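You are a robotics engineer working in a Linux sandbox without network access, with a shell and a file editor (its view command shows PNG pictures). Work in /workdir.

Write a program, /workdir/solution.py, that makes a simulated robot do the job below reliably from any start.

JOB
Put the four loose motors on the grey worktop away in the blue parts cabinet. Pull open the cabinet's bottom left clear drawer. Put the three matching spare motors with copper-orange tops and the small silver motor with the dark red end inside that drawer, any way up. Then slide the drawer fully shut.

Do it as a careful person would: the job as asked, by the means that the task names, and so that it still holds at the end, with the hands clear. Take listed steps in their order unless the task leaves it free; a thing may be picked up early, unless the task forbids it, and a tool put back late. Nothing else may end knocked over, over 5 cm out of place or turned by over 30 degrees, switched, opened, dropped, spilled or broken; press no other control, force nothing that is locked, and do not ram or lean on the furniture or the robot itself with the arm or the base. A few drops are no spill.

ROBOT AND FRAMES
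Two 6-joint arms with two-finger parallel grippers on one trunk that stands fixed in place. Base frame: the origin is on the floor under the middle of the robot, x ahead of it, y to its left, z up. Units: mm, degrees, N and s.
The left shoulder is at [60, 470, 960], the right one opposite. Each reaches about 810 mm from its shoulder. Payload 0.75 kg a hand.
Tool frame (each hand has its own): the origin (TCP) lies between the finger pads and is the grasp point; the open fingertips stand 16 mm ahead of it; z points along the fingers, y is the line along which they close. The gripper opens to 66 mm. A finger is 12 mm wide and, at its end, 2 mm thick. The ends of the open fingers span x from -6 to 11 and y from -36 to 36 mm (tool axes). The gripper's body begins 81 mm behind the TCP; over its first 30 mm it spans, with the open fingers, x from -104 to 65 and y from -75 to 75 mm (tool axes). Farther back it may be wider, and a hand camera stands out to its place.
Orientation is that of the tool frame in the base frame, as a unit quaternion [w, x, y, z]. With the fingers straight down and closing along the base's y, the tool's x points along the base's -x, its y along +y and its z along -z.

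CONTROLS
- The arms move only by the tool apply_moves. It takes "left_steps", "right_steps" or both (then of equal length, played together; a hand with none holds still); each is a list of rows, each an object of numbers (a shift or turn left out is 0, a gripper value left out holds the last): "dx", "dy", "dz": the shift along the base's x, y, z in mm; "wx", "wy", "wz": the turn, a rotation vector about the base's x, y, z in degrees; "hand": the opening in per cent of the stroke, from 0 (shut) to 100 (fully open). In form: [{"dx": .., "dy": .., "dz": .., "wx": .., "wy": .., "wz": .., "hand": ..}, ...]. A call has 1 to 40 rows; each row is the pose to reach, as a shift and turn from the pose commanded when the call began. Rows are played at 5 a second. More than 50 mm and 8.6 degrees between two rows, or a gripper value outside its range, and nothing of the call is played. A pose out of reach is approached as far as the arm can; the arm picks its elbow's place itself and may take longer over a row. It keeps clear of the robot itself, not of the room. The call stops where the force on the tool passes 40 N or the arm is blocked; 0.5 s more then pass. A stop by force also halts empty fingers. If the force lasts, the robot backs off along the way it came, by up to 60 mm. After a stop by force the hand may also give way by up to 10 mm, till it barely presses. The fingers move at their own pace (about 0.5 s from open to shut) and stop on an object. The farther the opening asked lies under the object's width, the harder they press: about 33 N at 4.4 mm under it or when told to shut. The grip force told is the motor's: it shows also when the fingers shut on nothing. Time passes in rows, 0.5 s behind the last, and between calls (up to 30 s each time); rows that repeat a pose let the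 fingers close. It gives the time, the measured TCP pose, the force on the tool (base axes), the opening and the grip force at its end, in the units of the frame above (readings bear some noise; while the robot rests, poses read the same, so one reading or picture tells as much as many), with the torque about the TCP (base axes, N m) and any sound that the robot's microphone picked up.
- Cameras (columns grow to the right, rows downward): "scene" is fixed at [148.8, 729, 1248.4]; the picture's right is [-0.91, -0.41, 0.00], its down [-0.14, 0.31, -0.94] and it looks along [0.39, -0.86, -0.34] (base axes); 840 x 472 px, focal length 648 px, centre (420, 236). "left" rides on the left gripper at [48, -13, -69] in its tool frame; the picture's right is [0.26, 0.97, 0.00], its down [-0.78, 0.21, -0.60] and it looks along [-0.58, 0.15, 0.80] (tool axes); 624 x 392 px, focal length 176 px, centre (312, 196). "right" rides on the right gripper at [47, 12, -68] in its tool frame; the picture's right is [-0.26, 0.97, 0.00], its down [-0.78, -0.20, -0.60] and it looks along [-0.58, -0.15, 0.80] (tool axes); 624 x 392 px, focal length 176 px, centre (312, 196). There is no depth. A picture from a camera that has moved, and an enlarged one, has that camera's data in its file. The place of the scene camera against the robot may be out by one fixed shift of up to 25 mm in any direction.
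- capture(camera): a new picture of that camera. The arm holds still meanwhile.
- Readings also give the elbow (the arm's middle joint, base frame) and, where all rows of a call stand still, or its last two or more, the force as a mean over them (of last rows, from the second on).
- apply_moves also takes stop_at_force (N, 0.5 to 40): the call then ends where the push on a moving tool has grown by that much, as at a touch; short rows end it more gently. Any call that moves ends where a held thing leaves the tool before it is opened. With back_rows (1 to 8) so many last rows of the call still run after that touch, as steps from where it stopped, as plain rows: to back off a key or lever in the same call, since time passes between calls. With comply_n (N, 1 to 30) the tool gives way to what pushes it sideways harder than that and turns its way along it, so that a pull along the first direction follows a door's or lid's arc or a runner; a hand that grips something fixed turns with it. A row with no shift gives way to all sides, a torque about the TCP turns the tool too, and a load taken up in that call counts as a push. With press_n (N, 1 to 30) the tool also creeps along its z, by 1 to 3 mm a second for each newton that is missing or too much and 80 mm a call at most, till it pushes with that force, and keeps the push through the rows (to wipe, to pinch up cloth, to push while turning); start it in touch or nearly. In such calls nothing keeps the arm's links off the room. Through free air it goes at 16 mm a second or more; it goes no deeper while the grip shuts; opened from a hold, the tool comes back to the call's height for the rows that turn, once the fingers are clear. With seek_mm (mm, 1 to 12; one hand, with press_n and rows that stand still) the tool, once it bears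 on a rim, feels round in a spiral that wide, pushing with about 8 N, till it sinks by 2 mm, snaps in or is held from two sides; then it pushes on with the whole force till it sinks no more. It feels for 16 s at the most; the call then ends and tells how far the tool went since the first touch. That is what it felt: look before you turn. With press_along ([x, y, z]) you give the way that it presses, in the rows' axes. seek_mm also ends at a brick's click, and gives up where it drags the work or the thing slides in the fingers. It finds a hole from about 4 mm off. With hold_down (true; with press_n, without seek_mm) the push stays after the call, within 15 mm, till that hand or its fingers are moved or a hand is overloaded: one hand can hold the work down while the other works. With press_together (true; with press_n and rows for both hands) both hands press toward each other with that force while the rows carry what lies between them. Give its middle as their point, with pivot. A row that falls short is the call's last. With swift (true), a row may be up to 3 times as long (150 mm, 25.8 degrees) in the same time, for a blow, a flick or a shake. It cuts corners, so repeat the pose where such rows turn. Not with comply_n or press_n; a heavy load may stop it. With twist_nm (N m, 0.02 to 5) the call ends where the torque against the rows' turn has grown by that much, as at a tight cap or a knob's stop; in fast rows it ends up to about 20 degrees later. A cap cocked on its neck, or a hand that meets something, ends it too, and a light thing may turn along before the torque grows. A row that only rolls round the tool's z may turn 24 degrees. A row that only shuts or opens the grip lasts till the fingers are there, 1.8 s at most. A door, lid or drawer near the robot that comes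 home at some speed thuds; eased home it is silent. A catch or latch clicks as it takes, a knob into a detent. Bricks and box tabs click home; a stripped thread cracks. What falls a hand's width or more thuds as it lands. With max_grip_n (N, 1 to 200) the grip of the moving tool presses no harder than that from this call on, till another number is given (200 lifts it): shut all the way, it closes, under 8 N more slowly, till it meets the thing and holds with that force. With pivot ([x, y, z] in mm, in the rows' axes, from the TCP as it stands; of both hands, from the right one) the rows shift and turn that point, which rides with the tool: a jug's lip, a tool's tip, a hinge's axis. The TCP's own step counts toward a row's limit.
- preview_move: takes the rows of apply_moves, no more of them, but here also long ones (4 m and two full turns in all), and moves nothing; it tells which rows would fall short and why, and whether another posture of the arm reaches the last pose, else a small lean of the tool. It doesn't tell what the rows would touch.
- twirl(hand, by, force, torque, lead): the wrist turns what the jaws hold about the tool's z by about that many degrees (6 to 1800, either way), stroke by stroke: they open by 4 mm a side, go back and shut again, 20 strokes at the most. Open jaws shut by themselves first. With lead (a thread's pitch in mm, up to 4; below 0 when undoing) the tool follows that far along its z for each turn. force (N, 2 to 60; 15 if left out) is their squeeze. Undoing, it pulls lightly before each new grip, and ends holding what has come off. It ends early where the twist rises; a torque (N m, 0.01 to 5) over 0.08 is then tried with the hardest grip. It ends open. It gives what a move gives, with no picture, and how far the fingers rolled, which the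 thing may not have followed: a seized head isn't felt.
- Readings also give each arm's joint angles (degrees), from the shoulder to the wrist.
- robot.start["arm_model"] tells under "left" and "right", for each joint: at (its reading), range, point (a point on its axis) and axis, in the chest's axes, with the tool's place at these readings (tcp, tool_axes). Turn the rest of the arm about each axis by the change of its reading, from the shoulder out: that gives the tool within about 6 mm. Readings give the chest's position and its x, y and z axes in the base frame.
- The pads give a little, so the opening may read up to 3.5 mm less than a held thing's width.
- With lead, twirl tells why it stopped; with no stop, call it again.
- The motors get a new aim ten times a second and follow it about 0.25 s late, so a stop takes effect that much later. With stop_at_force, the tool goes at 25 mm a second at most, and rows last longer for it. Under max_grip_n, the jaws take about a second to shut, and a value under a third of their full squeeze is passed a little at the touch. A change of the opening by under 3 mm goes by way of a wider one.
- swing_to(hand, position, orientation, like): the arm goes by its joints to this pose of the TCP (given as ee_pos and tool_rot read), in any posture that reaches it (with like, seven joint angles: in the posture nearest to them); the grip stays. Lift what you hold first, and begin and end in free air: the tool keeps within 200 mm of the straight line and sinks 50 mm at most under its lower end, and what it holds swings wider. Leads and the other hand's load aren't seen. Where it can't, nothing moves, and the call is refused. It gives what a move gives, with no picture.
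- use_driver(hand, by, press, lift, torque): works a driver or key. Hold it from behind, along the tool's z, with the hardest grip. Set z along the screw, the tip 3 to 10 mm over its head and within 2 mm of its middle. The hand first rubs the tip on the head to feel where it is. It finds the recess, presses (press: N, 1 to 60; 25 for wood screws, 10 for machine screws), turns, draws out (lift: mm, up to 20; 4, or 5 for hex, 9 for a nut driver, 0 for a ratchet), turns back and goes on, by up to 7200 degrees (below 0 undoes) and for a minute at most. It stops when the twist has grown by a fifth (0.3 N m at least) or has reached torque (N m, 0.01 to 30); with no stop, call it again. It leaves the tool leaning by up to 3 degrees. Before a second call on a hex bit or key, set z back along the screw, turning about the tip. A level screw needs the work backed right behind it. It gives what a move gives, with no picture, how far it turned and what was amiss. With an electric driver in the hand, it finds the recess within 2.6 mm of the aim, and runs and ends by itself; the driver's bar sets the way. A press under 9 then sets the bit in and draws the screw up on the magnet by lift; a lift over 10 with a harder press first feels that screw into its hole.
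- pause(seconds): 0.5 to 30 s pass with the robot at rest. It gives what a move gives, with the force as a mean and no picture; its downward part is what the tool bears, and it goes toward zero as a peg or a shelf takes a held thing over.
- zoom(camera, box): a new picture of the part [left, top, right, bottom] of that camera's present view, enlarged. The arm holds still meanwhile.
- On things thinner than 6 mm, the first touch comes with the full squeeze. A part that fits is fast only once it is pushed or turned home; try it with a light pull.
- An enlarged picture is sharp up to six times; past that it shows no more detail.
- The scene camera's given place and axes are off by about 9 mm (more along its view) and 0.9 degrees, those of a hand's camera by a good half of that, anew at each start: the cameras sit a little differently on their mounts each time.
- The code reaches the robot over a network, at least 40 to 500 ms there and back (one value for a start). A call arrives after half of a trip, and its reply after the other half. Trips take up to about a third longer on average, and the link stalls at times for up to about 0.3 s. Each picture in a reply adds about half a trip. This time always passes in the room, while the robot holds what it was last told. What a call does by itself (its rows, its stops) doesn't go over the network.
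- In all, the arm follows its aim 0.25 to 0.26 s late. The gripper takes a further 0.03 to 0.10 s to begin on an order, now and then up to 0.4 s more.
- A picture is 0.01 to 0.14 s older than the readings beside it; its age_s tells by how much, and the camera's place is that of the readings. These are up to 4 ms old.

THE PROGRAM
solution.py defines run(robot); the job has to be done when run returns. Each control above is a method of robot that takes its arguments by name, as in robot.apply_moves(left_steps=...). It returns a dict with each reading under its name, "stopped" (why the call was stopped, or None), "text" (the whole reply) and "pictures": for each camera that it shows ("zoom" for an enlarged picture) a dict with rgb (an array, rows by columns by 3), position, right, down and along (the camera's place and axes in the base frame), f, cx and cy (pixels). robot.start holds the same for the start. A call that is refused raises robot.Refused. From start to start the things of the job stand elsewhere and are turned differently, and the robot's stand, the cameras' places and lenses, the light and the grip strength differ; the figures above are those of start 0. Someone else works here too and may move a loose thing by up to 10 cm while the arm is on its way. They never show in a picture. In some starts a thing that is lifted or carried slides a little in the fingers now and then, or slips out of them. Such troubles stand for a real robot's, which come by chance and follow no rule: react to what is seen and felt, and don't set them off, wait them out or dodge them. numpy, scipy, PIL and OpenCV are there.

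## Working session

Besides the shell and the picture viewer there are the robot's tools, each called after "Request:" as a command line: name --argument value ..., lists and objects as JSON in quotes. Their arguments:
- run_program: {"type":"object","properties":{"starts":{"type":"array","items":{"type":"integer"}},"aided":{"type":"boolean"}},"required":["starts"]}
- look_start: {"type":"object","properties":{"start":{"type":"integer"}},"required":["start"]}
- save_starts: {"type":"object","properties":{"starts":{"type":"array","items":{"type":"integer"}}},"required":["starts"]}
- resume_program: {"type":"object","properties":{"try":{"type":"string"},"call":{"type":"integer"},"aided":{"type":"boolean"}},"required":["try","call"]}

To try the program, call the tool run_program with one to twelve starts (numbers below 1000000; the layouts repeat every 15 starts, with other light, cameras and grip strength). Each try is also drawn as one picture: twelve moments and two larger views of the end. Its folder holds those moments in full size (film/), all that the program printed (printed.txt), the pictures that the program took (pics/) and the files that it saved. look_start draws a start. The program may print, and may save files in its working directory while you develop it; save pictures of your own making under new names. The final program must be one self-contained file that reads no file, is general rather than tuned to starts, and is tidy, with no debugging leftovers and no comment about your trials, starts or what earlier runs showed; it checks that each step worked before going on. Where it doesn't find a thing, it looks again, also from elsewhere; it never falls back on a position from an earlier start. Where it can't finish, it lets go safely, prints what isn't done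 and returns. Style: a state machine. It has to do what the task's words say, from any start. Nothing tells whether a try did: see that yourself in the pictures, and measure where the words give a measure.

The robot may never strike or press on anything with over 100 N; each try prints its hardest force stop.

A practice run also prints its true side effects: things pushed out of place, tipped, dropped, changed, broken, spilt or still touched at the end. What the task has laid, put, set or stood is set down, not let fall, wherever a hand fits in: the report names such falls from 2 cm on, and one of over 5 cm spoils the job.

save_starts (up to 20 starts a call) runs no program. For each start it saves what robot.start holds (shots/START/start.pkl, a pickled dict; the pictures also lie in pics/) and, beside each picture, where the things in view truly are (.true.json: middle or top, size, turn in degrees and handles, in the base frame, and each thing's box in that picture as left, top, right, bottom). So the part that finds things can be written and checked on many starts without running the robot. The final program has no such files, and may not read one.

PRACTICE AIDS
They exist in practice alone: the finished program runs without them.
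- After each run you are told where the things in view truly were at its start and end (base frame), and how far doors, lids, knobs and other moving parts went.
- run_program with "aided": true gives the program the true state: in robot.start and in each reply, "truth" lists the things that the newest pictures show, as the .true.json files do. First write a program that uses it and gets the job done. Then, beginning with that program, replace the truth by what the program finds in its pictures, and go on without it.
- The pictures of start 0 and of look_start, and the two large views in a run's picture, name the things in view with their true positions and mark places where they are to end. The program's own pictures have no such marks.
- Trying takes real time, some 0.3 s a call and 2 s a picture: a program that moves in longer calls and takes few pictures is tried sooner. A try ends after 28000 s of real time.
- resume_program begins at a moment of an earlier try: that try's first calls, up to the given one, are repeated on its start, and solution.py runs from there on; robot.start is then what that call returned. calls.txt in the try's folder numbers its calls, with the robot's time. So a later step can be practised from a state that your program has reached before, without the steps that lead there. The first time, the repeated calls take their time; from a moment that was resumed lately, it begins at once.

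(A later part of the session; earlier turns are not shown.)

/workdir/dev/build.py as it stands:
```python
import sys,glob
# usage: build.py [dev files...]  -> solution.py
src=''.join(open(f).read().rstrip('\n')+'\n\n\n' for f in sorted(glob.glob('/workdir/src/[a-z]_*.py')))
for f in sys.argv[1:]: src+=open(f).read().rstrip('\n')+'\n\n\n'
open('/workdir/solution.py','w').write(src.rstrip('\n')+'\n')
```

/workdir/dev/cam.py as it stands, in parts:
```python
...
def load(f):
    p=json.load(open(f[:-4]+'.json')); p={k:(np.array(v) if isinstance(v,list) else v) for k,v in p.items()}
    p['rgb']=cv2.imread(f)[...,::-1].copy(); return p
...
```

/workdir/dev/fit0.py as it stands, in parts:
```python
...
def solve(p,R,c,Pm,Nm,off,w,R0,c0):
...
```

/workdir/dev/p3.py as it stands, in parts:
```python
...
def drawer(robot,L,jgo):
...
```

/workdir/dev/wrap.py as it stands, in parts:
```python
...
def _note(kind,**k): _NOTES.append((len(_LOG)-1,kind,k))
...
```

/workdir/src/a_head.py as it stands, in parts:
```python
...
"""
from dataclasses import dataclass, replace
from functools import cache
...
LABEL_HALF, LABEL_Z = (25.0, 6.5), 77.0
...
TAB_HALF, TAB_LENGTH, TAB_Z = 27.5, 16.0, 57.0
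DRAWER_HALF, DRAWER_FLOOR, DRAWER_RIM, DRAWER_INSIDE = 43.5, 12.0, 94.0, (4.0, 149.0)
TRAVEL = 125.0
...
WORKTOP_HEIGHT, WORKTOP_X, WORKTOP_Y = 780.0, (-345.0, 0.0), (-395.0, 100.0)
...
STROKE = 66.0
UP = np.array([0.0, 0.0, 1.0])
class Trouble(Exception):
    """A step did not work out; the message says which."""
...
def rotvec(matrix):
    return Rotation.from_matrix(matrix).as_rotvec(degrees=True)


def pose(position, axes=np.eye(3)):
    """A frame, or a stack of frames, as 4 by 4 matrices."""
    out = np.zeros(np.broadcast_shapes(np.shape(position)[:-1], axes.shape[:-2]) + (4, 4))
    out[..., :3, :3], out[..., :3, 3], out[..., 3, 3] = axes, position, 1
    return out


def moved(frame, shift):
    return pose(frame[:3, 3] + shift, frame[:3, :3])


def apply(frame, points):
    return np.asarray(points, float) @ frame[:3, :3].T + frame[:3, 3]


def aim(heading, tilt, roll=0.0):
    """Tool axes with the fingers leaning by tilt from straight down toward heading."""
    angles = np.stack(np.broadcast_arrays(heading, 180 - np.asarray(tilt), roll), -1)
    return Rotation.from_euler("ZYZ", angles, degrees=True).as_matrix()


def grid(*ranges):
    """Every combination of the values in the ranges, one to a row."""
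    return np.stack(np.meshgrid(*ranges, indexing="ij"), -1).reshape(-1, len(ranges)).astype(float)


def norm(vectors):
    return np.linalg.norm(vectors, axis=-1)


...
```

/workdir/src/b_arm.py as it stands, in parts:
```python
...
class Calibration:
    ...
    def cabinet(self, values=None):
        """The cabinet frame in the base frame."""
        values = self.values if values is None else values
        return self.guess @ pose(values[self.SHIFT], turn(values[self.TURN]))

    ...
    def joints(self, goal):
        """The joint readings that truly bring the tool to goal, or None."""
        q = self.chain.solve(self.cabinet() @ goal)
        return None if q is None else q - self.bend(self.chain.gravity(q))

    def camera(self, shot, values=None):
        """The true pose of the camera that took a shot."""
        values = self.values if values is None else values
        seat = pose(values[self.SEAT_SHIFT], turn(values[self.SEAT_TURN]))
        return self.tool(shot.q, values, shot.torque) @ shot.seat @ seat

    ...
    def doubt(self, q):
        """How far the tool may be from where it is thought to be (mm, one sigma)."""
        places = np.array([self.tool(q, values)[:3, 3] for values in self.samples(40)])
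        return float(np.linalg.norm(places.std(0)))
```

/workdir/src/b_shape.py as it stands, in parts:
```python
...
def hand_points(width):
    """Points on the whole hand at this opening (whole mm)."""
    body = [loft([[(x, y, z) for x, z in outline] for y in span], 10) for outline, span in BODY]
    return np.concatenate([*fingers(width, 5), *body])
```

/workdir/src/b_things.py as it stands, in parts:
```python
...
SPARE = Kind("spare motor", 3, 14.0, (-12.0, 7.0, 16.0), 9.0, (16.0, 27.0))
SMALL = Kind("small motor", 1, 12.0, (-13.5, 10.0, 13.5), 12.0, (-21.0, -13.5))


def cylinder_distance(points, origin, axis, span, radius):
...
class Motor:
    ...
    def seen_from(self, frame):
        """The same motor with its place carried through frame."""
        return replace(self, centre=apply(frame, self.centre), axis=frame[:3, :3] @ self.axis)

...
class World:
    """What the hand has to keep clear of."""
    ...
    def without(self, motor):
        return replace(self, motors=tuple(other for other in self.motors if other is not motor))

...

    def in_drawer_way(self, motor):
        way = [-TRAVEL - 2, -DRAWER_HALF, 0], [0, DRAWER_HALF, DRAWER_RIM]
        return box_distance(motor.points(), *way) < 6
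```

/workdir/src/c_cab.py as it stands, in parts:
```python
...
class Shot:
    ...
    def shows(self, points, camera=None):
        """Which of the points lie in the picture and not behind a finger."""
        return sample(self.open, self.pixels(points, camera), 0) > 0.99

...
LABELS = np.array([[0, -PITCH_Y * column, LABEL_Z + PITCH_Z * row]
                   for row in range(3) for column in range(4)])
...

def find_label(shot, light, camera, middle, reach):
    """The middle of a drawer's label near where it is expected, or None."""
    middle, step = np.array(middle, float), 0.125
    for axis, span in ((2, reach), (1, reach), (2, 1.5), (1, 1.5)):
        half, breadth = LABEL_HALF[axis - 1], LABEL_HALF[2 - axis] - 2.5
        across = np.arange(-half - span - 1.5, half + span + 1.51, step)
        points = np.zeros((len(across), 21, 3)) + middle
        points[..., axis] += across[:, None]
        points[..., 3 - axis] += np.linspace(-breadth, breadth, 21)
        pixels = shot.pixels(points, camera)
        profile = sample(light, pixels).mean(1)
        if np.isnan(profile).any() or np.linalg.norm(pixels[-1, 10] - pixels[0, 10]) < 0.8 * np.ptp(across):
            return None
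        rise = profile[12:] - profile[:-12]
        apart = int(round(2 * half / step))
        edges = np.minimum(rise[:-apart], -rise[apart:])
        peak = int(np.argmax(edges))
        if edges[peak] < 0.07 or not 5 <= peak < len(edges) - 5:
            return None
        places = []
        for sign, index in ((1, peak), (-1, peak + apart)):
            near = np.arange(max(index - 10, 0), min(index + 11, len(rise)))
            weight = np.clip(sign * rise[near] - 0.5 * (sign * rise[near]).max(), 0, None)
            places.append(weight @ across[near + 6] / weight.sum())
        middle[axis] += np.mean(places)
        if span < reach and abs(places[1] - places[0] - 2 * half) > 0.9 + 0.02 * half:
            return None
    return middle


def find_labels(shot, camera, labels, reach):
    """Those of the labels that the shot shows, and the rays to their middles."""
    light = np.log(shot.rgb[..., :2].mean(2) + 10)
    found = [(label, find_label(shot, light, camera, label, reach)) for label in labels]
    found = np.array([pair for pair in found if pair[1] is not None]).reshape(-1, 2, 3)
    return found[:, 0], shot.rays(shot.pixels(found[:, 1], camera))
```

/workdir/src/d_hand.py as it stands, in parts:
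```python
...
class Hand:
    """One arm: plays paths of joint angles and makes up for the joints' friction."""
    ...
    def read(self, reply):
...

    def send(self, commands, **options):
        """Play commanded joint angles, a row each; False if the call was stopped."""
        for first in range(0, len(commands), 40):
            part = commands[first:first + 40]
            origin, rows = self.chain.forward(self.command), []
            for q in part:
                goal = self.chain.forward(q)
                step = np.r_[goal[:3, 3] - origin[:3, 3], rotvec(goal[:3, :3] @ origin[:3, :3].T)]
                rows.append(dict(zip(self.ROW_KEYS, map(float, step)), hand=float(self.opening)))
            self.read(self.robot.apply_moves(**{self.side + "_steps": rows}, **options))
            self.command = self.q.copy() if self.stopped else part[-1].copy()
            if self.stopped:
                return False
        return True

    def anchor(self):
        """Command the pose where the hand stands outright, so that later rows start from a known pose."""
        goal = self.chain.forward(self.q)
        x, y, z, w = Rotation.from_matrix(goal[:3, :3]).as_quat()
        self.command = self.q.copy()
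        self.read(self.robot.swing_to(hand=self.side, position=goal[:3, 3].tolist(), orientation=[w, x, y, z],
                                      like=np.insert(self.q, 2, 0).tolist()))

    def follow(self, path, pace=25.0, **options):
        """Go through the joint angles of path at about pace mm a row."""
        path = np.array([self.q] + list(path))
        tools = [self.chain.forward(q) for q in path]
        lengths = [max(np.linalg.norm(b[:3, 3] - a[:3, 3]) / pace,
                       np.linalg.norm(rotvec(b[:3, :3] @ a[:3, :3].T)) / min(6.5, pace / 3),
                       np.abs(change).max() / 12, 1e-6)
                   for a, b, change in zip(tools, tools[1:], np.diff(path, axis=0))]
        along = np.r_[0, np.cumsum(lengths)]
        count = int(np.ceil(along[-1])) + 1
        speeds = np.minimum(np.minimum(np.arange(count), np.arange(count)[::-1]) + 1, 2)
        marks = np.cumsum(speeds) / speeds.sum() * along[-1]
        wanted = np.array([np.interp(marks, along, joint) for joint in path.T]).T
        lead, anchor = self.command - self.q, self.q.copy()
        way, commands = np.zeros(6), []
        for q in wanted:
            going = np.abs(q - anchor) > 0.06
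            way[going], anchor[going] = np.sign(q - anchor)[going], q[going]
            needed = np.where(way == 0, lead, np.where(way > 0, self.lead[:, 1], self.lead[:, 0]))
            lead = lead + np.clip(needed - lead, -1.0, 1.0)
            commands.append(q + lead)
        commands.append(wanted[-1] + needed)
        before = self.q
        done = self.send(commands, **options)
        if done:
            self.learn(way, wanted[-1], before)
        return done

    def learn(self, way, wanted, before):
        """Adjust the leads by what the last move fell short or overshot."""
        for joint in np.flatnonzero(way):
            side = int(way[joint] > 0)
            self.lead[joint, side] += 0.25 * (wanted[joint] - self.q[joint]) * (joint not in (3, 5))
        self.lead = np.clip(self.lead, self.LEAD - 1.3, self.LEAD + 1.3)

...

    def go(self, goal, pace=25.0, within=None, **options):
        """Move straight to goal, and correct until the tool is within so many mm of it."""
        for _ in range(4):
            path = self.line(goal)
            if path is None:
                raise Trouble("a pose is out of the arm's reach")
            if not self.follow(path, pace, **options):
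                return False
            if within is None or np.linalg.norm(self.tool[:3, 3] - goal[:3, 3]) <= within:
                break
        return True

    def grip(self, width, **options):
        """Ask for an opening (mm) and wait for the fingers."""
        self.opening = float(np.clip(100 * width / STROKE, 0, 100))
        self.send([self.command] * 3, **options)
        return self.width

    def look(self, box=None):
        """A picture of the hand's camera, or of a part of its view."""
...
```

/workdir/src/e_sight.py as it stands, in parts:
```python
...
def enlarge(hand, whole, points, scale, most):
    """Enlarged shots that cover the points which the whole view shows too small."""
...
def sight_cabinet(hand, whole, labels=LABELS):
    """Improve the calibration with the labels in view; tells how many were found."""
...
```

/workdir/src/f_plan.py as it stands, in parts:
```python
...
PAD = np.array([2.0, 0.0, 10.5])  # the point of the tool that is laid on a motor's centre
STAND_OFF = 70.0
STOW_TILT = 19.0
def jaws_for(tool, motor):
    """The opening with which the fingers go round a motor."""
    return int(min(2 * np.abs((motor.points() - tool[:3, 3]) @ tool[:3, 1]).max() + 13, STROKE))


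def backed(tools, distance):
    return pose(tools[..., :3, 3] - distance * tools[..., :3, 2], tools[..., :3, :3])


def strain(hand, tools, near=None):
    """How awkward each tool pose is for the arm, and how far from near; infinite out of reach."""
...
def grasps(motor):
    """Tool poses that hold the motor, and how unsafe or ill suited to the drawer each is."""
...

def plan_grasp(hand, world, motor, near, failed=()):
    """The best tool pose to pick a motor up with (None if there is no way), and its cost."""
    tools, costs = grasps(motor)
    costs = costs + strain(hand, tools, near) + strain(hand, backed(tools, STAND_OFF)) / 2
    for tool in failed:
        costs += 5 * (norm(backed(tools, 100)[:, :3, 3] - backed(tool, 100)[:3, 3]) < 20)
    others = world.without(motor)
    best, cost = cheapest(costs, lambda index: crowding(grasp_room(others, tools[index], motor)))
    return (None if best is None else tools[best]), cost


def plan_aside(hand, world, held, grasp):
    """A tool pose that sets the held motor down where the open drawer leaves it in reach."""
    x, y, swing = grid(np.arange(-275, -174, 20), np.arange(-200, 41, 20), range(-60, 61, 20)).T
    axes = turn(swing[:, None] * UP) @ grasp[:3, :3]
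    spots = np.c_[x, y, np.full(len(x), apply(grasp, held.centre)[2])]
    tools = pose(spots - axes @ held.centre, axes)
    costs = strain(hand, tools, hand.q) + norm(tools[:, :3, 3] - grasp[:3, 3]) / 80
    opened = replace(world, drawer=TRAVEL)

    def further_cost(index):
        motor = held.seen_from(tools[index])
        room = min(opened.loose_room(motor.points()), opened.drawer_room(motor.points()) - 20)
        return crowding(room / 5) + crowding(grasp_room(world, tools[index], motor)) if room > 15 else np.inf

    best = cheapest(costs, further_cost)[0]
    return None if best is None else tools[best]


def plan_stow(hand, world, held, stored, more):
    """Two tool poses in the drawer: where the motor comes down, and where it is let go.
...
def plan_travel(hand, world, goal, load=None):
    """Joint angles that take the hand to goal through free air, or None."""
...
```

```bash
cd /workdir && python3 - <<'E'
p='/workdir/src/d_hand.py'; s=open(p).read()
s=s.replace('''            self.command = self.q.copy() if self.stopped else part[-1].copy()
            if self.stopped:
                return False
''','''            self.command = part[-1].copy()
            if self.stopped:
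                self.anchor()
                return False
''')
s=s.replace('''        self.read(self.robot.swing_to(hand=self.side, position=goal[:3, 3].tolist(), orientation=[w, x, y, z],
                                      like=np.insert(self.q, 2, 0).tolist()))
''','''        with suppress(self.robot.Refused):
            self.read(self.robot.swing_to(hand=self.side, position=goal[:3, 3].tolist(),
                                          orientation=[w, x, y, z], like=np.insert(self.q, 2, 0).tolist()))
''')
s=s.replace("def follow(self, path, pace=25.0, **options):","def follow(self, path, pace=25.0, touching=False):").replace('''        before = self.q
        done = self.send(commands, **options)
        if done:
            self.learn(way, wanted[-1], before)
''','''        done = self.send(commands)
        if done and not touching:
            self.learn(way, wanted[-1])
''').replace("def learn(self, way, wanted, before)","def learn(self, way, wanted)").replace("within=None, **options)","within=None, touching=False)").replace("self.follow(path, pace, **options)","self.follow(path, pace, touching)")
s=s.replace("def send(self, commands, **options)","def send(self, commands)").replace(": rows}, **options))",": rows}))").replace("def grip(self, width, **options)","def grip(self, width)").replace("* 3, **options)","* 3)")
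open(p,'w').write(s)
p='/workdir/src/a_head.py'; s=open(p).read()
s=s.replace('from dataclasses','from contextlib import suppress\nfrom dataclasses')
open(p,'w').write(s)
E
cat >> src/e_sight.py <<'E'


def measure_drawer(hand):
    """How far the drawer is out, by its label as seen from above and in front; None if it is not seen."""
    whole = hand.look()
    sight_cabinet(hand, whole, LABELS[1:])
    places = LABELS[0] - grid(np.arange(0, TRAVEL + 6, 5), [0], [0])
    ends = np.r_[places + [0, LABEL_HALF[0] + 5, 0], places - [0, LABEL_HALF[0] + 5, 0]]
    found = []
    for shot in enlarge(hand, whole, ends, 1.6, 1) + [whole]:
        shot.camera = whole.camera
        eye, light = shot.camera[:3, 3], lightness(shot)
        for place in places:
            middle = find_label(shot, light, shot.camera, place, 5)
            if middle is not None:
                middle = eye + (middle - eye) * (LABEL_Z - eye[2]) / (middle[2] - eye[2])
                if abs(middle[1]) < 2 and abs(middle[0] - place[0]) < 4:
                    found.append(-middle[0])
        if found:
            return float(np.median(found))
    return None
E
python3 - <<'E'
p='/workdir/src/c_cab.py'; s=open(p).read()
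s=s.replace('''    light = np.log(shot.rgb[..., :2].mean(2) + 10)
''','''    light = lightness(shot)
''').replace('''def find_label(shot''','''def lightness(shot):
    return np.log(shot.rgb[..., :2].mean(2) + 10)


def find_label(shot''')
open(p,'w').write(s)
E
cat > src/g_job.py <<'E'
# ---------------------------------------------------------------- the job

def view(position, heading, tilt, roll=0):
    return pose(position, aim(heading, tilt, roll))


# In the base frame, for the time before the cabinet is found.
PARKING = view([250, -380, 1060], 20, 0)
FIRST_VIEWS = [view([350, 145, 1057], -15, 55), view([320, 60, 1090], -10, 50), view([320, 240, 1090], -10, 50)]

# In the cabinet frame.
CALIBRATION_VIEWS = [view([-260, -90, 240], -20, 20), view([-150, -130, 170], -20, 25, -60),
                     view([-158, 0, 140], 0, 55), view([-208, -80, 170], -20, 25, 45),
                     view([-170, -60, 170], -15, 45, 110), view([-140, -40, 160], -5, 55, 180),
                     view([-110, -20, 150], 0, 35, 180)]
SURVEY_VIEWS = [view([-285, -110, 270], -5, -2), view([-270, -110, 270], -5, 22), view([-230, 30, 240], 0, 16),
                view([-210, -150, 200], -15, 15), view([-310, -30, 190], -20, 0), view([-290, -210, 200], -30, 10)]
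FRONT_VIEWS = [view([-185, 0, 165], 0, 22), view([-200, -30, 190], 0, 25)]
INSIDE_VIEW = view([-100, 0, 150], 0, 19, 180)
ABOVE_DRAWER = 128.0
HANDLE_AXES = aim(0, 55)
HANDLE_GRIP = np.array([-19.0, 0, TAB_Z + 6])
REST = view([-260, -40, 260], -10, 15)

WORKTOP = grid(np.arange(*WORKTOP_X, 20), np.arange(*WORKTOP_Y, 20), [12])


class Job:
    """The state machine: each state does one step, checks it and returns the next state."""

    MOST_STEPS, MOST_TROUBLES = 160, 14

    def __init__(self, robot):
        self.robot = robot
        self.hand, self.other = Hand(robot, "left"), Hand(robot, "right")
        self.world = World()
        self.stowed = []  # the kinds of the motors that were put in the drawer
        self.stored = []  # the motors as last seen in the drawer
        self.failed = []  # grasps that did not hold
        self.target = self.grasp = self.held = None
        self.aside = False
        self.searched = False  # the worktop was searched after the last motor left it

    def run(self):
        state, troubles = self.prepare, []
        for _ in range(self.MOST_STEPS):
            try:
                state = state()
            except (Trouble, self.robot.Refused) as trouble:
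                troubles.append(trouble)
                print("Trouble:", trouble)
                lost = not self.hand.calibration.sightings or state == self.withdraw
                state = None if lost else self.withdraw if len(troubles) > self.MOST_TROUBLES else self.recover
            if state is None:
                break
        self.report()

    # ------------------------------------------------------------ helpers

    def missing(self, kind):
        return kind.count - self.stowed.count(kind)

    def reachable(self, views):
        return [tool for tool in views if np.isfinite(strain(self.hand, tool))]

    def travel(self, goal):
        """Take the hand, with what it holds, to goal through free air."""
        path = plan_travel(self.hand, self.world, goal, self.held)
        if path is None:
            raise Trouble("there is no free way for the hand")
        if not self.hand.follow(path, 35 if self.held is None else 24):
            raise Trouble("the hand was stopped on its way")

    def move(self, goal, pace, **options):
        if not self.hand.go(goal, pace, **options):
            raise Trouble("the hand was stopped")

    def holding(self):
        return self.hand.opening == 0 and self.hand.width > 12

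    def check_hold(self):
        if not self.holding():
            raise Trouble("the motor slipped out of the fingers")

    def look_at(self, motor):
        """The motor as a close look shows it, or None; its neighbours are noted afresh."""
        whole = self.hand.look()
        around = motor.centre + grid((-32, 32), (-32, 32), [0])
        shot = (enlarge(self.hand, whole, around, 3.0, 1) + [whole])[0]
        seen = [other for other in find_motors(shot, 0) if not self.world.in_drawer(other)]
        match = min((other for other in seen if other.kind is motor.kind),
                    key=lambda other: norm(other.centre - motor.centre), default=None)
        if match is not None:
            self.world.motors = merged(seen, self.world.without(motor).motors)
        return match

    def read_drawer(self):
        self.hand.grip(STROKE)
        for tool in self.reachable(FRONT_VIEWS):
            self.travel(tool)
            out = measure_drawer(self.hand)
            if out is not None:
                self.world.drawer = out
                return out
        raise Trouble("the drawer's label is not to be seen")

    # ------------------------------------------------------------ states

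    def prepare(self):
        """Take the right hand out of the way and open the left one."""
        for hand in (self.other, self.hand):
            hand.go(moved(hand.tool, max(270 - hand.tool[2, 3], 0) * UP), 35)
        self.other.go(np.linalg.inv(self.other.calibration.cabinet()) @ PARKING, 35)
        self.hand.grip(STROKE)
        self.hand.anchor()
        return self.find_cabinet

    def find_cabinet(self):
        hand = self.hand
        for tool in FIRST_VIEWS:
            hand.follow(np.linspace(hand.q, hand.chain.solve(tool), 16), 35)
            if sight_cabinet(hand, hand.look()):
                return self.calibrate
        raise Trouble("the cabinet is not to be seen")

    def calibrate(self):
        for tool in self.reachable(CALIBRATION_VIEWS):
            self.travel(tool)
            sight_cabinet(self.hand, self.hand.look())
        if self.hand.calibration.doubt(self.hand.q) > 2.5:
            raise Trouble("too few labels were seen to know where the hand is")
        return self.survey

    def survey(self):
        """Find what is on the worktop, from more places as long as a motor is missing."""
        hand, world = self.hand, self.world
        hand.grip(STROKE)
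        motors = ()
        for count, tool in enumerate(self.reachable(SURVEY_VIEWS)):
            if count >= 2 and all(sum(m.kind is kind for m in motors) >= self.missing(kind) for kind in KINDS):
                break
            self.travel(tool)
            whole = hand.look()
            shots = enlarge(hand, whole, WORKTOP, 1.4, 2)
            note_bystanders(world, whole, shots)
            for shot in shots or [whole]:
                motors = merged([m for m in find_motors(shot, 0) if not world.in_drawer(m)], motors)
        world.motors = likeliest(motors)
        self.searched = True
        return self.choose

    def choose(self):
        """Decide what comes next: to move a motor aside, to open, to fetch a motor or to shut."""
        world = self.world
        is_open = world.drawer > TRAVEL - 8
        if not world.motors:
            return self.survey if not self.searched else self.shut_drawer if world.drawer > 1 else self.withdraw
        motors, self.aside = world.motors, not is_open
        if not is_open:
            motors = [motor for motor in motors if hindered(self.hand, world, motor)]
        plans = [(motor, *plan_grasp(self.hand, world, motor, stow_joints(self.hand), self.failed))
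                 for motor in motors]
        plans = [plan for plan in plans if plan[1] is not None]
        if plans:
            self.target, self.grasp, _ = min(plans, key=lambda plan: plan[2])
            return self.approach
        if not is_open:
            return self.open_drawer
        if any(hindered(self.hand, world, motor) for motor in world.motors):
            return self.shut_drawer
        raise Trouble("no motor can be reached")

    def approach(self):
        """Bring the open fingers round the chosen motor, looking again on the way."""
        hand = self.hand
        self.travel(backed(self.grasp, STAND_OFF))
        for distance in (28, 0):
            motor = self.look_at(self.target)
            if motor is None:
                return self.survey
            self.target = motor
            if norm(apply(self.grasp, PAD)[:2] - motor.centre[:2]) > 12:
                return self.choose
            grasp = plan_grasp(hand, self.world, motor, hand.q, self.failed, self.grasp)[0]
            if grasp is None:
                self.move(backed(self.grasp, STAND_OFF), 12)
                return self.choose
            self.grasp = grasp
            hand.grip(jaws_for(grasp, motor))
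            self.move(backed(grasp, distance), 10, within=2.0)
        return self.pick_up

    def pick_up(self):
        hand, motor = self.hand, self.target
        self.held = motor.seen_from(np.linalg.inv(hand.tool))
        self.held.centre[1] = 0
        self.grasp, self.searched = hand.tool, False
        self.world = self.world.without(motor)
        self.failed.append(self.grasp)
        hand.grip(0)
        self.check_hold()
        self.move(moved(hand.tool, 50 * UP), 12)
        self.check_hold()
        self.failed.pop()
        return self.set_aside if self.aside or hand.width > 2 * SPARE.radius + 1.5 else self.stow

    def set_aside(self):
        """Set the held motor down on a free part of the worktop."""
        hand = self.hand
        spot = plan_aside(hand, self.world, self.held, self.grasp)
        if spot is None:
            spot = self.grasp
        self.travel(moved(spot, 50 * UP))
        self.move(moved(spot, 6 * UP), 12, within=2.0)
        self.move(spot, 4, touching=True)
        motor, self.held = self.held.seen_from(hand.tool), None
        hand.grip(hand.width + 12)
        self.move(backed(hand.tool, STAND_OFF), 12)
        self.world.motors += (motor,)
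        return self.choose

    def open_drawer(self):
        """Pinch the handle by its sides and pull it out along the runner."""
        hand, world = self.hand, self.world
        hand.grip(STROKE)
        handle = pose(HANDLE_GRIP - [world.drawer, 0, 0], HANDLE_AXES)
        self.travel(moved(handle, [-45, 0, 15]))
        sight_cabinet(hand, hand.look(), LABELS[1:])
        self.move(moved(handle, [-20, 0, 0]), 10, within=1.5)
        self.move(handle, 6, within=1.5)
        pinched = abs(hand.grip(0) - 2 * TAB_HALF) < 4
        if pinched:
            hand.go(pose(HANDLE_GRIP - [TRAVEL + 2.5, 0, 0], HANDLE_AXES), 9, touching=True)
            world.drawer = float(np.clip(HANDLE_GRIP[0] - hand.tool[0, 3], 0, TRAVEL))
        hand.grip(STROKE)
        self.move(moved(hand.tool, [-35, 0, 20]), 10)
        if self.read_drawer() < TRAVEL - 8:
            raise Trouble("the drawer did not come out")
        return self.choose

    def stow(self):
        """Carry the held motor to the drawer and set it down inside."""
        hand = self.hand
        more = sum(self.missing(kind) for kind in KINDS) > 1
        plan = plan_stow(hand, self.world, self.held, self.stored, more)
        if plan is None:
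            raise Trouble("the hand does not fit into the drawer")
        first, last = plan
        above = moved(first, [min(-60 - first[0, 3], 0), 0, ABOVE_DRAWER - first[2, 3]])
        self.travel(above)
        self.move(moved(first, (DRAWER_RIM - first[2, 3]) * UP), 10, within=1.2)
        self.move(first, 7, touching=True)
        if last is not first:
            self.move(last, 5, touching=True)
        self.check_hold()
        self.stowed.append(self.held.kind)
        self.held = None
        hand.grip(2 * SPARE.radius + 2.5)
        self.move(moved(last, (DRAWER_RIM - last[2, 3]) * UP), 9, touching=True)
        self.move(above, 14)
        return self.look_inside

    def look_inside(self):
        """See where the motors stand in the drawer."""
        hand = self.hand
        hand.grip(STROKE)
        self.travel(INSIDE_VIEW)
        whole = hand.look()
        floor = grid(np.linspace(*DRAWER_INSIDE, 5) - self.world.drawer, (-30, 30), [25])
        shot = (enlarge(hand, whole, floor, 1.8, 1) + [whole])[0]
        self.stored = [motor for motor in find_motors(shot, DRAWER_FLOOR) if self.world.in_drawer(motor)]
        return self.choose

    def shut_drawer(self):
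        """Ease the drawer home with the closed fingertips."""
        hand, world = self.hand, self.world
        self.read_drawer()
        hand.grip(0)
        tips = (hand_points(0) @ HANDLE_AXES.T)[:, 0].max()
        home = pose([-tips, 0, LABEL_Z + 8], HANDLE_AXES)
        self.travel(moved(home, [-world.drawer - 20, 0, 0]))
        hand.go(moved(home, [-min(world.drawer, 12), 0, 0]), 9, touching=True)
        hand.go(moved(home, [4, 0, 0]), 2.5, touching=True)
        world.drawer = 0.0
        self.move(moved(home, [-45, 0, 15]), 12, touching=True)
        if self.read_drawer() > 1:
            raise Trouble("the drawer is not fully shut")
        return self.choose

    def recover(self):
        """After trouble: get the hand clear, then set down what it holds or look at everything anew."""
        hand = self.hand
        if self.held is not None and not self.holding():
            self.held = None
        if self.held is None and hand.tool[2, 3] > DRAWER_RIM:
            hand.grip(STROKE)
        rising = moved(hand.tool, [-5, 0, max(ABOVE_DRAWER - hand.tool[2, 3], 0)])
        hand.go(rising, 10, touching=True)
        if self.held is not None:
            return self.set_aside
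        if len(hand.calibration.sightings) < 4:
            return self.calibrate
        self.read_drawer()
        self.searched, self.world.motors = False, ()
        return self.look_inside if self.world.drawer > TRAVEL - 8 else self.survey

    def withdraw(self):
        self.hand.grip(STROKE)
        self.travel(REST)

    def report(self):
        left = [f"{self.missing(kind)} {kind.name}(s) not put in the drawer" for kind in KINDS
                if self.missing(kind) > 0]
        if self.world.drawer > 1:
            left.append("the drawer is not shut")
        print("Not done: " + "; ".join(left) if left else "Done: four motors in the drawer, the drawer shut.")


def run(robot):
    Job(robot).run()
E
python3 - <<'E'
p='/workdir/src/f_plan.py'; s=open(p).read()
s=s.replace('''def plan_grasp(hand, world, motor, near, failed=()):
    """The best tool pose to pick a motor up with (None if there is no way), and its cost."""
    tools, costs = grasps(motor)
''','''def plan_grasp(hand, world, motor, near, failed=(), like=None):
    """The best tool pose to pick a motor up with (None if there is no way), and its cost."""
    tools, costs = grasps(motor)
    if like is not None:
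        apart = norm(rotvec(tools[:, :3, :3] @ like[:3, :3].T))
        costs = np.where(apart < 15, costs + apart / 5, np.inf)
''').replace('''def plan_aside(''','''def stow_joints(hand):
    """The arm's posture over the drawer, roughly."""
    return hand.calibration.joints(pose([-130, 0, 130], aim(0, STOW_TILT, 180)))


def hindered(hand, world, motor):
    """Whether the open drawer would push the motor or make it much harder to reach."""
    if world.in_drawer_way(motor):
        return True
    with_open, with_shut = (plan_grasp(hand, replace(world, drawer=out, motors=()), motor, None)[1]
                            for out in (TRAVEL, 0))
    return with_open > with_shut + 4


def plan_aside(''')
open(p,'w').write(s)
p='/workdir/src/b_things.py'; s=open(p).read()
s=s.replace('''12.0, (-21.0, -13.5))
''','''12.0, (-21.0, -13.5))
KINDS = (SPARE, SMALL)
''').replace('''    def in_drawer_way''','''    def in_drawer(self, motor):
        return motor.centre[0] > -self.drawer and abs(motor.centre[1]) < DRAWER_HALF

    def in_drawer_way''')
s+='''

def merged(fresh, known):
    """The fresh motors, and those of the known ones that stand elsewhere."""
    return (*fresh, *(old for old in known if all(norm(old.centre - new.centre) > 20 for new in fresh)))


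def likeliest(motors):
    """No more motors of a kind than there are."""
    ranked = sorted(motors, key=lambda motor: -motor.score)
    return tuple(motor for kind in KINDS for motor in [m for m in ranked if m.kind is kind][:kind.count])
'''
open(p,'w').write(s)
E
cat > dev/trace.py <<'E'
_f=Hand.follow
def _follow(self,path,*a,**k):
    q0=self.q.copy(); r=_f(self,path,*a,**k)
    if self.side=='left': _note('mv',goal=self.calibration.tool(path[-1]),q=self.q,force=self.force,tool=self.tool,width=self.width)
    return r
Hand.follow=_follow
_JOB=[]
def _wrap(name):
    f=getattr(Job,name)
    def g(self):
        if not _JOB: _JOB.append(self)
        self.robot.tag=name; _note('state',name=name,values=self.hand.calibration.values,drawer=self.world.drawer,motors=[(m.kind.name,m.centre,m.axis,m.score) for m in self.world.motors],stored=[(m.kind.name,m.centre,m.axis,m.score) for m in self.stored],pot=self.world.pot,pencil=self.world.pencil)
        return f(self)
    setattr(Job,name,g)
for _n in 'prepare find_cabinet calibrate survey choose approach pick_up set_aside open_drawer stow look_inside shut_drawer recover withdraw'.split(): _wrap(_n)
E
cat > dev/stub.py <<'E'
def _origin():
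    t=[t for t in _JOB[0].robot.start['truth'] if t['name']=='bottom left parts cabinet drawer'][0]
    return np.array(t['centre'])-[75,0,40]
def _true_motors(T,o):
    ms=[]
    for t in T:
        c=np.array(t['centre'])-o; a=np.radians(t.get('yaw',0))
        if t['name']=='spare motor':
            if t['tilt']<45: ms.append(Motor(SPARE,c-7*UP,UP))
            else: ax=np.array([np.sin(a),-np.cos(a),0]); ms.append(Motor(SPARE,c-7*ax,ax))
        if t['name']=='small brushed motor': ms.append(Motor(SMALL,c,np.array([np.sin(a),-np.cos(a),0])))
    return ms
def find_motors(shot,floor):
    return [m for m in _true_motors(_JOB[0].robot.truth,_origin()) if shot.shows(m.centre[None])[0]]
def note_bystanders(world,whole,shots):
    for t in _JOB[0].robot.truth:
        c=np.array(t['centre'])-_origin(); a=np.radians(t.get('yaw',0))
        if t['name']=='pen pot': world.pot=np.r_[c[:2],0]
        if t['name']=='pencil': world.pencil=c+86*np.array([[-1],[1]])*[np.cos(a),np.sin(a),0]
E
cat > dev/notes.py <<'E'
import sys,pickle,numpy as np
np.set_printoptions(precision=1,suppress=True,linewidth=200)
mv='-m' in sys.argv
for d in [a for a in sys.argv[1:] if a[0]!='-']:
    N=pickle.load(open(d+'/notes.pkl','rb')); L=pickle.load(open(d+'/log.pkl','rb')); print(d)
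    stops={i:r['stopped'] for i,(n,k,r) in enumerate(L) if r.get('stopped')}
    st=''; line=''
    for i,k,v in N:
        for j in [j for j in stops if j<=i]: line+=' !!%d %s'%(j,stops.pop(j)[:90])
        if k=='state':
            st=v['name']
            if st=='choose' and not mv: continue
            line+=('\n' if mv else ' ')+'%d:%s'%(i,st)
            if mv and st=='choose': line+=' d=%.1f '%v['drawer']+' '.join('%s%s'%(m[0][:2],m[1][:2].round()) for m in v['motors'])+' | '+' '.join('%s%s'%(m[0][:2],m[1].round()) for m in v['stored'])
        if k=='mv' and mv and st not in('calibrate','survey','prepare','find_cabinet'): line+='\n    %d %s err %s F %s w %.1f'%(i,v['goal'][:3,3].round(),(v['tool']-v['goal'])[:3,3],v['force'].round(),v['width'])
    print(line)
E
python3 dev/build.py dev/trace.py dev/stub.py dev/wrap.py
```

```text
(no output)
```

Request:
run_program --starts '[13,4]' --aided true

```text
start 13: the program ran to its end; ended at 60 s after 46 calls; force stops 0; side effects: none; picture: runs/008_start13/film.png
truly, at the start (base frame, mm): bottom left parts cabinet drawer middle [715.0, 205.0, 820.0], slid to 0.0 (shut 0.0, open 125.0); spare motor middle [411.0, 242.0, 799.0], turned -49.0 degrees; spare motor middle [369.0, 82.0, 799.0], turned -124.0 degrees; spare motor middle [429.0, 123.0, 799.0], turned -135.0 degrees; small brushed motor middle [504.0, 68.0, 792.0], turned -90.0 degrees; pen pot middle [420.0, -120.0, 829.0], turned -90.0 degrees; kitchen scale tare button middle [268.0, 414.0, 769.0], slid to -0.0 (shut 0.0, open 2.0); pencil middle [550.0, 43.0, 784.0], turned -78.0 degrees; top left parts cabinet drawer middle [715.0, 205.0, 1015.0], slid to 0.0 (shut 0.0, open 125.0); kitchen scale middle [350.0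, 475.0, 759.0], turned -86.0 degrees; top second parts cabinet drawer middle [715.0, 108.0, 1015.0], slid to 0.0 (shut 0.0, open 125.0); middle left parts cabinet drawer middle [715.0, 205.0, 917.0], slid to 0.0 (shut 0.0, open 125.0); top third parts cabinet drawer middle [715.0, 11.0, 1015.0], slid to 0.0 (shut 0.0, open 125.0); top right parts cabinet drawer middle [715.0, -86.0, 1015.0], slid to 0.0 (shut 0.0, open 125.0)
truly, at the end (base frame, mm): bottom left parts cabinet drawer middle [715.0, 205.0, 820.0], slid to 0.0 (shut 0.0, open 125.0); spare motor middle [411.0, 242.0, 799.0], turned -49.0 degrees; bottom left parts cabinet drawer inside top [717.0, 205.0, 792.0], turned -90.0 degrees; spare motor middle [369.0, 82.0, 799.0], turned -124.0 degrees; spare motor middle [429.0, 123.0, 799.0], turned -135.0 degrees; small brushed motor middle [504.0, 68.0, 792.0], turned -90.0 degrees; pen pot middle [420.0, -120.0, 829.0], turned -90.0 degrees; pencil middle [550.0, 43.0, 784.0], turned -78.0 degrees; top second parts cabinet drawer middle [715.0, 108.0, 1015.0], slid to 0.0 (shut 0.0, open 125.0); top third parts cabinet drawer middle [715.0, 11.0, 1015.0], slid to 0.0 (shut 0.0, open 125.0); top left parts cabinet drawer middle [715.0, 205.0, 1015.0], slid to 0.0 (shut 0.0, open 125.0); middle second parts cabinet drawer middle [715.0, 108.0, 917.0], slid to 0.0 (shut 0.0, open 125.0); middle third parts cabinet drawer middle [715.0, 11.0, 917.0], slid to 0.0 (shut 0.0, open 125.0); middle left parts cabinet drawer middle [715.0, 205.0, 917.0], slid to 0.0 (shut 0.0, open 125.0); top right parts cabinet drawer middle [715.0, -86.0, 1015.0], slid to 0.0 (shut 0.0, open 125.0); top drawer middle [511.0, 60.0, 668.0], slid to 0.0 (shut 0.0, open 365.0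)
truly, parts that move: bottom left parts cabinet drawer slides from 0 (shut) to 125 (open) mm: 0 at the start, 0 to 0 on the way, 0 at the end; kitchen scale tare button slides from 0 (shut) to 2 (open) mm: -0 at the start, -0 to -0 on the way, -0 at the end; top left parts cabinet drawer slides from 0 (shut) to 125 (open) mm: 0 at the start, 0 to 0 on the way, 0 at the end; top second parts cabinet drawer slides from 0 (shut) to 125 (open) mm: 0 at the start, 0 to 0 on the way, 0 at the end; middle left parts cabinet drawer slides from 0 (shut) to 125 (open) mm: 0 at the start, 0 to 0 on the way, 0 at the end; top third parts cabinet drawer slides from 0 (shut) to 125 (open) mm: 0 at the start, 0 to 0 on the way, 0 at the end; top right parts cabinet drawer slides from 0 (shut) to 125 (open) mm: 0 at the start, 0 to 0 on the way, 0 at the end; middle second parts cabinet drawer slides from 0 (shut) to 125 (open) mm: 0 at the start, 0 to 0 on the way, 0 at the end
Traceback (most recent call last):
  File "solution.py", line 1314, in run
    try: _inner_run(_Proxy(robot))
         ~~~~~~~~~~^^^^^^^^^^^^^^^
  File "solution.py", line 1255, in run
    Job(robot).run()
    ~~~~~~~~~~~~~~^^
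  File "solution.py", line 983, in run
    state = state()
  File "solution.py", line 1270, in g
    return f(self)
  File "solution.py", line 1080, in survey
    note_bystanders(world, whole, shots)
    ~~~~~~~~~~~~~~~^^^^^^^^^^^^^^^^^^^^^
  File "solution.py", line 1291, in note_bystanders
    c=np.array(t['centre'])-_origin(); a=np.radians(t.get('yaw',0))
               ~^^^^^^^^^^
KeyError: 'centre'

start 4: the program ran to its end; ended at 78 s after 46 calls; force stops 0; side effects: none; picture: runs/008_start4/film.png
truly, at the start (base frame, mm): bottom left parts cabinet drawer middle [715.0, 206.0, 820.0], slid to 0.0 (shut 0.0, open 125.0); spare motor middle [351.0, 267.0, 799.0], turned 20.0 degrees; spare motor middle [420.0, 30.0, 799.0], turned 137.0 degrees; spare motor middle [524.0, 220.0, 799.0], turned 120.0 degrees; small brushed motor middle [481.0, 129.0, 792.0], turned -19.0 degrees; pen pot middle [420.0, -120.0, 829.0], turned -90.0 degrees; kitchen scale tare button middle [268.0, 414.0, 769.0], slid to -0.0 (shut 0.0, open 2.0); kitchen scale middle [350.0, 475.0, 759.0], turned -86.0 degrees; pencil middle [550.0, 68.0, 784.0], turned -78.0 degrees; top left parts cabinet drawer middle [715.0, 206.0, 1015.0], slid to 0.0 (shut 0.0, open 125.0); steel parts dish middle [545.0, 500.0, 767.0], turned -90.0 degrees; middle left parts cabinet drawer middle [715.0, 206.0, 917.0], slid to 0.0 (shut 0.0, open 125.0); top third parts cabinet drawer middle [715.0, 12.0, 1015.0], slid to 0.0 (shut 0.0, open 125.0); top right parts cabinet drawer middle [715.0, -85.0, 1015.0], slid to 0.0 (shut 0.0, open 125.0); top second parts cabinet drawer middle [715.0, 109.0, 1015.0], slid to 0.0 (shut 0.0, open 125.0); cell tester middle [400.0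, 620.0, 765.0], turned -99.0 degrees
truly, at the end (base frame, mm): bottom left parts cabinet drawer middle [715.0, 206.0, 820.0], slid to 0.0 (shut 0.0, open 125.0); spare motor middle [351.0, 267.0, 799.0], turned 20.0 degrees; bottom left parts cabinet drawer inside top [716.0, 206.0, 792.0], turned -90.0 degrees; spare motor middle [420.0, 30.0, 799.0], turned 137.0 degrees; spare motor middle [524.0, 220.0, 799.0], turned 120.0 degrees; small brushed motor middle [481.0, 129.0, 792.0], turned -19.0 degrees; pen pot middle [420.0, -120.0, 829.0], turned -90.0 degrees; pencil middle [550.0, 68.0, 784.0], turned -78.0 degrees; top second parts cabinet drawer middle [715.0, 109.0, 1015.0], slid to 0.0 (shut 0.0, open 125.0); top third parts cabinet drawer middle [715.0, 12.0, 1015.0], slid to 0.0 (shut 0.0, open 125.0); top left parts cabinet drawer middle [715.0, 206.0, 1015.0], slid to 0.0 (shut 0.0, open 125.0); middle second parts cabinet drawer middle [715.0, 109.0, 917.0], slid to 0.0 (shut 0.0, open 125.0); middle third parts cabinet drawer middle [715.0, 12.0, 917.0], slid to 0.0 (shut 0.0, open 125.0); middle left parts cabinet drawer middle [715.0, 206.0, 917.0], slid to 0.0 (shut 0.0, open 125.0); top right parts cabinet drawer middle [715.0, -85.0, 1015.0], slid to 0.0 (shut 0.0, open 125.0); top drawer middle [511.0, 60.0, 668.0], slid to 0.0 (shut 0.0, open 365.0)
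truly, parts that move: bottom left parts cabinet drawer slides from 0 (shut) to 125 (open) mm: 0 at the start, 0 to 0 on the way, 0 at the end; kitchen scale tare button slides from 0 (shut) to 2 (open) mm: -0 at the start, -0 to -0 on the way, -0 at the end; top left parts cabinet drawer slides from 0 (shut) to 125 (open) mm: 0 at the start, 0 to 0 on the way, 0 at the end; middle left parts cabinet drawer slides from 0 (shut) to 125 (open) mm: 0 at the start, 0 to 0 on the way, 0 at the end; top third parts cabinet drawer slides from 0 (shut) to 125 (open) mm: 0 at the start, 0 to 0 on the way, 0 at the end; top right parts cabinet drawer slides from 0 (shut) to 125 (open) mm: 0 at the start, 0 to 0 on the way, 0 at the end; top second parts cabinet drawer slides from 0 (shut) to 125 (open) mm: 0 at the start, 0 to 0 on the way, 0 at the end; middle second parts cabinet drawer slides from 0 (shut) to 125 (open) mm: 0 at the start, 0 to 0 on the way, 0 at the end
Traceback (most recent call last):
  File "solution.py", line 1314, in run
    try: _inner_run(_Proxy(robot))
         ~~~~~~~~~~^^^^^^^^^^^^^^^
  File "solution.py", line 1255, in run
    Job(robot).run()
    ~~~~~~~~~~~~~~^^
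  File "solution.py", line 983, in run
    state = state()
  File "solution.py", line 1270, in g
    return f(self)
  File "solution.py", line 1080, in survey
    note_bystanders(world, whole, shots)
    ~~~~~~~~~~~~~~~^^^^^^^^^^^^^^^^^^^^^
  File "solution.py", line 1291, in note_bystanders
    c=np.array(t['centre'])-_origin(); a=np.radians(t.get('yaw',0))
               ~^^^^^^^^^^
KeyError: 'centre'
```

```bash
cd /workdir; ls; ls src dev runs; wc -l src/* dev/*.py
```

```text
dev
pics
runs
shots
solution.py
src
start0
dev:
allr.npy
build.py
cam.py
fit0.py
fit1.py
fr.py
kin1.py
lg.py
lib.py
m.png
m2.png
mont.py
notes.py
p1.py
p2.py
p3.py
p4.py
poses.pkl
poses2.pkl
probe_lib.py
scene_0.png
scene_12.png
scene_4.png
scene_8.png
show_starts.py
stub.py
t1.py
t2.py
t3.py
t4.py
tcal.py
tplan.py
trace.py
wrap.py

runs:
002_start10
002_start7
003_start10
003_start3
003_start6
004_start13
004_start3
004_start5
005_start13
005_start8
006_start13
006_start8
007_start12
007_start7
008_start13
008_start4

src:
a_head.py
b_arm.py
b_shape.py
b_things.py
c_cab.py
d_hand.py
e_sight.py
f_plan.py
g_job.py
   85 src/a_head.py
  157 src/b_arm.py
   34 src/b_shape.py
  122 src/b_things.py
  133 src/c_cab.py
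  135 src/d_hand.py
   67 src/e_sight.py
  192 src/f_plan.py
  320 src/g_job.py
    5 dev/build.py
   20 dev/cam.py
  108 dev/fit0.py
   49 dev/fit1.py
   14 dev/fr.py
   42 dev/kin1.py
    9 dev/lg.py
   23 dev/lib.py
   14 dev/mont.py
   16 dev/notes.py
   13 dev/p1.py
   24 dev/p2.py
   43 dev/p3.py
   49 dev/p4.py
   37 dev/probe_lib.py
   15 dev/show_starts.py
   19 dev/stub.py
    7 dev/t1.py
   16 dev/t2.py
    9 dev/t3.py
   15 dev/t4.py
   26 dev/tcal.py
   35 dev/tplan.py
   15 dev/trace.py
   22 dev/wrap.py
 1890 total
```

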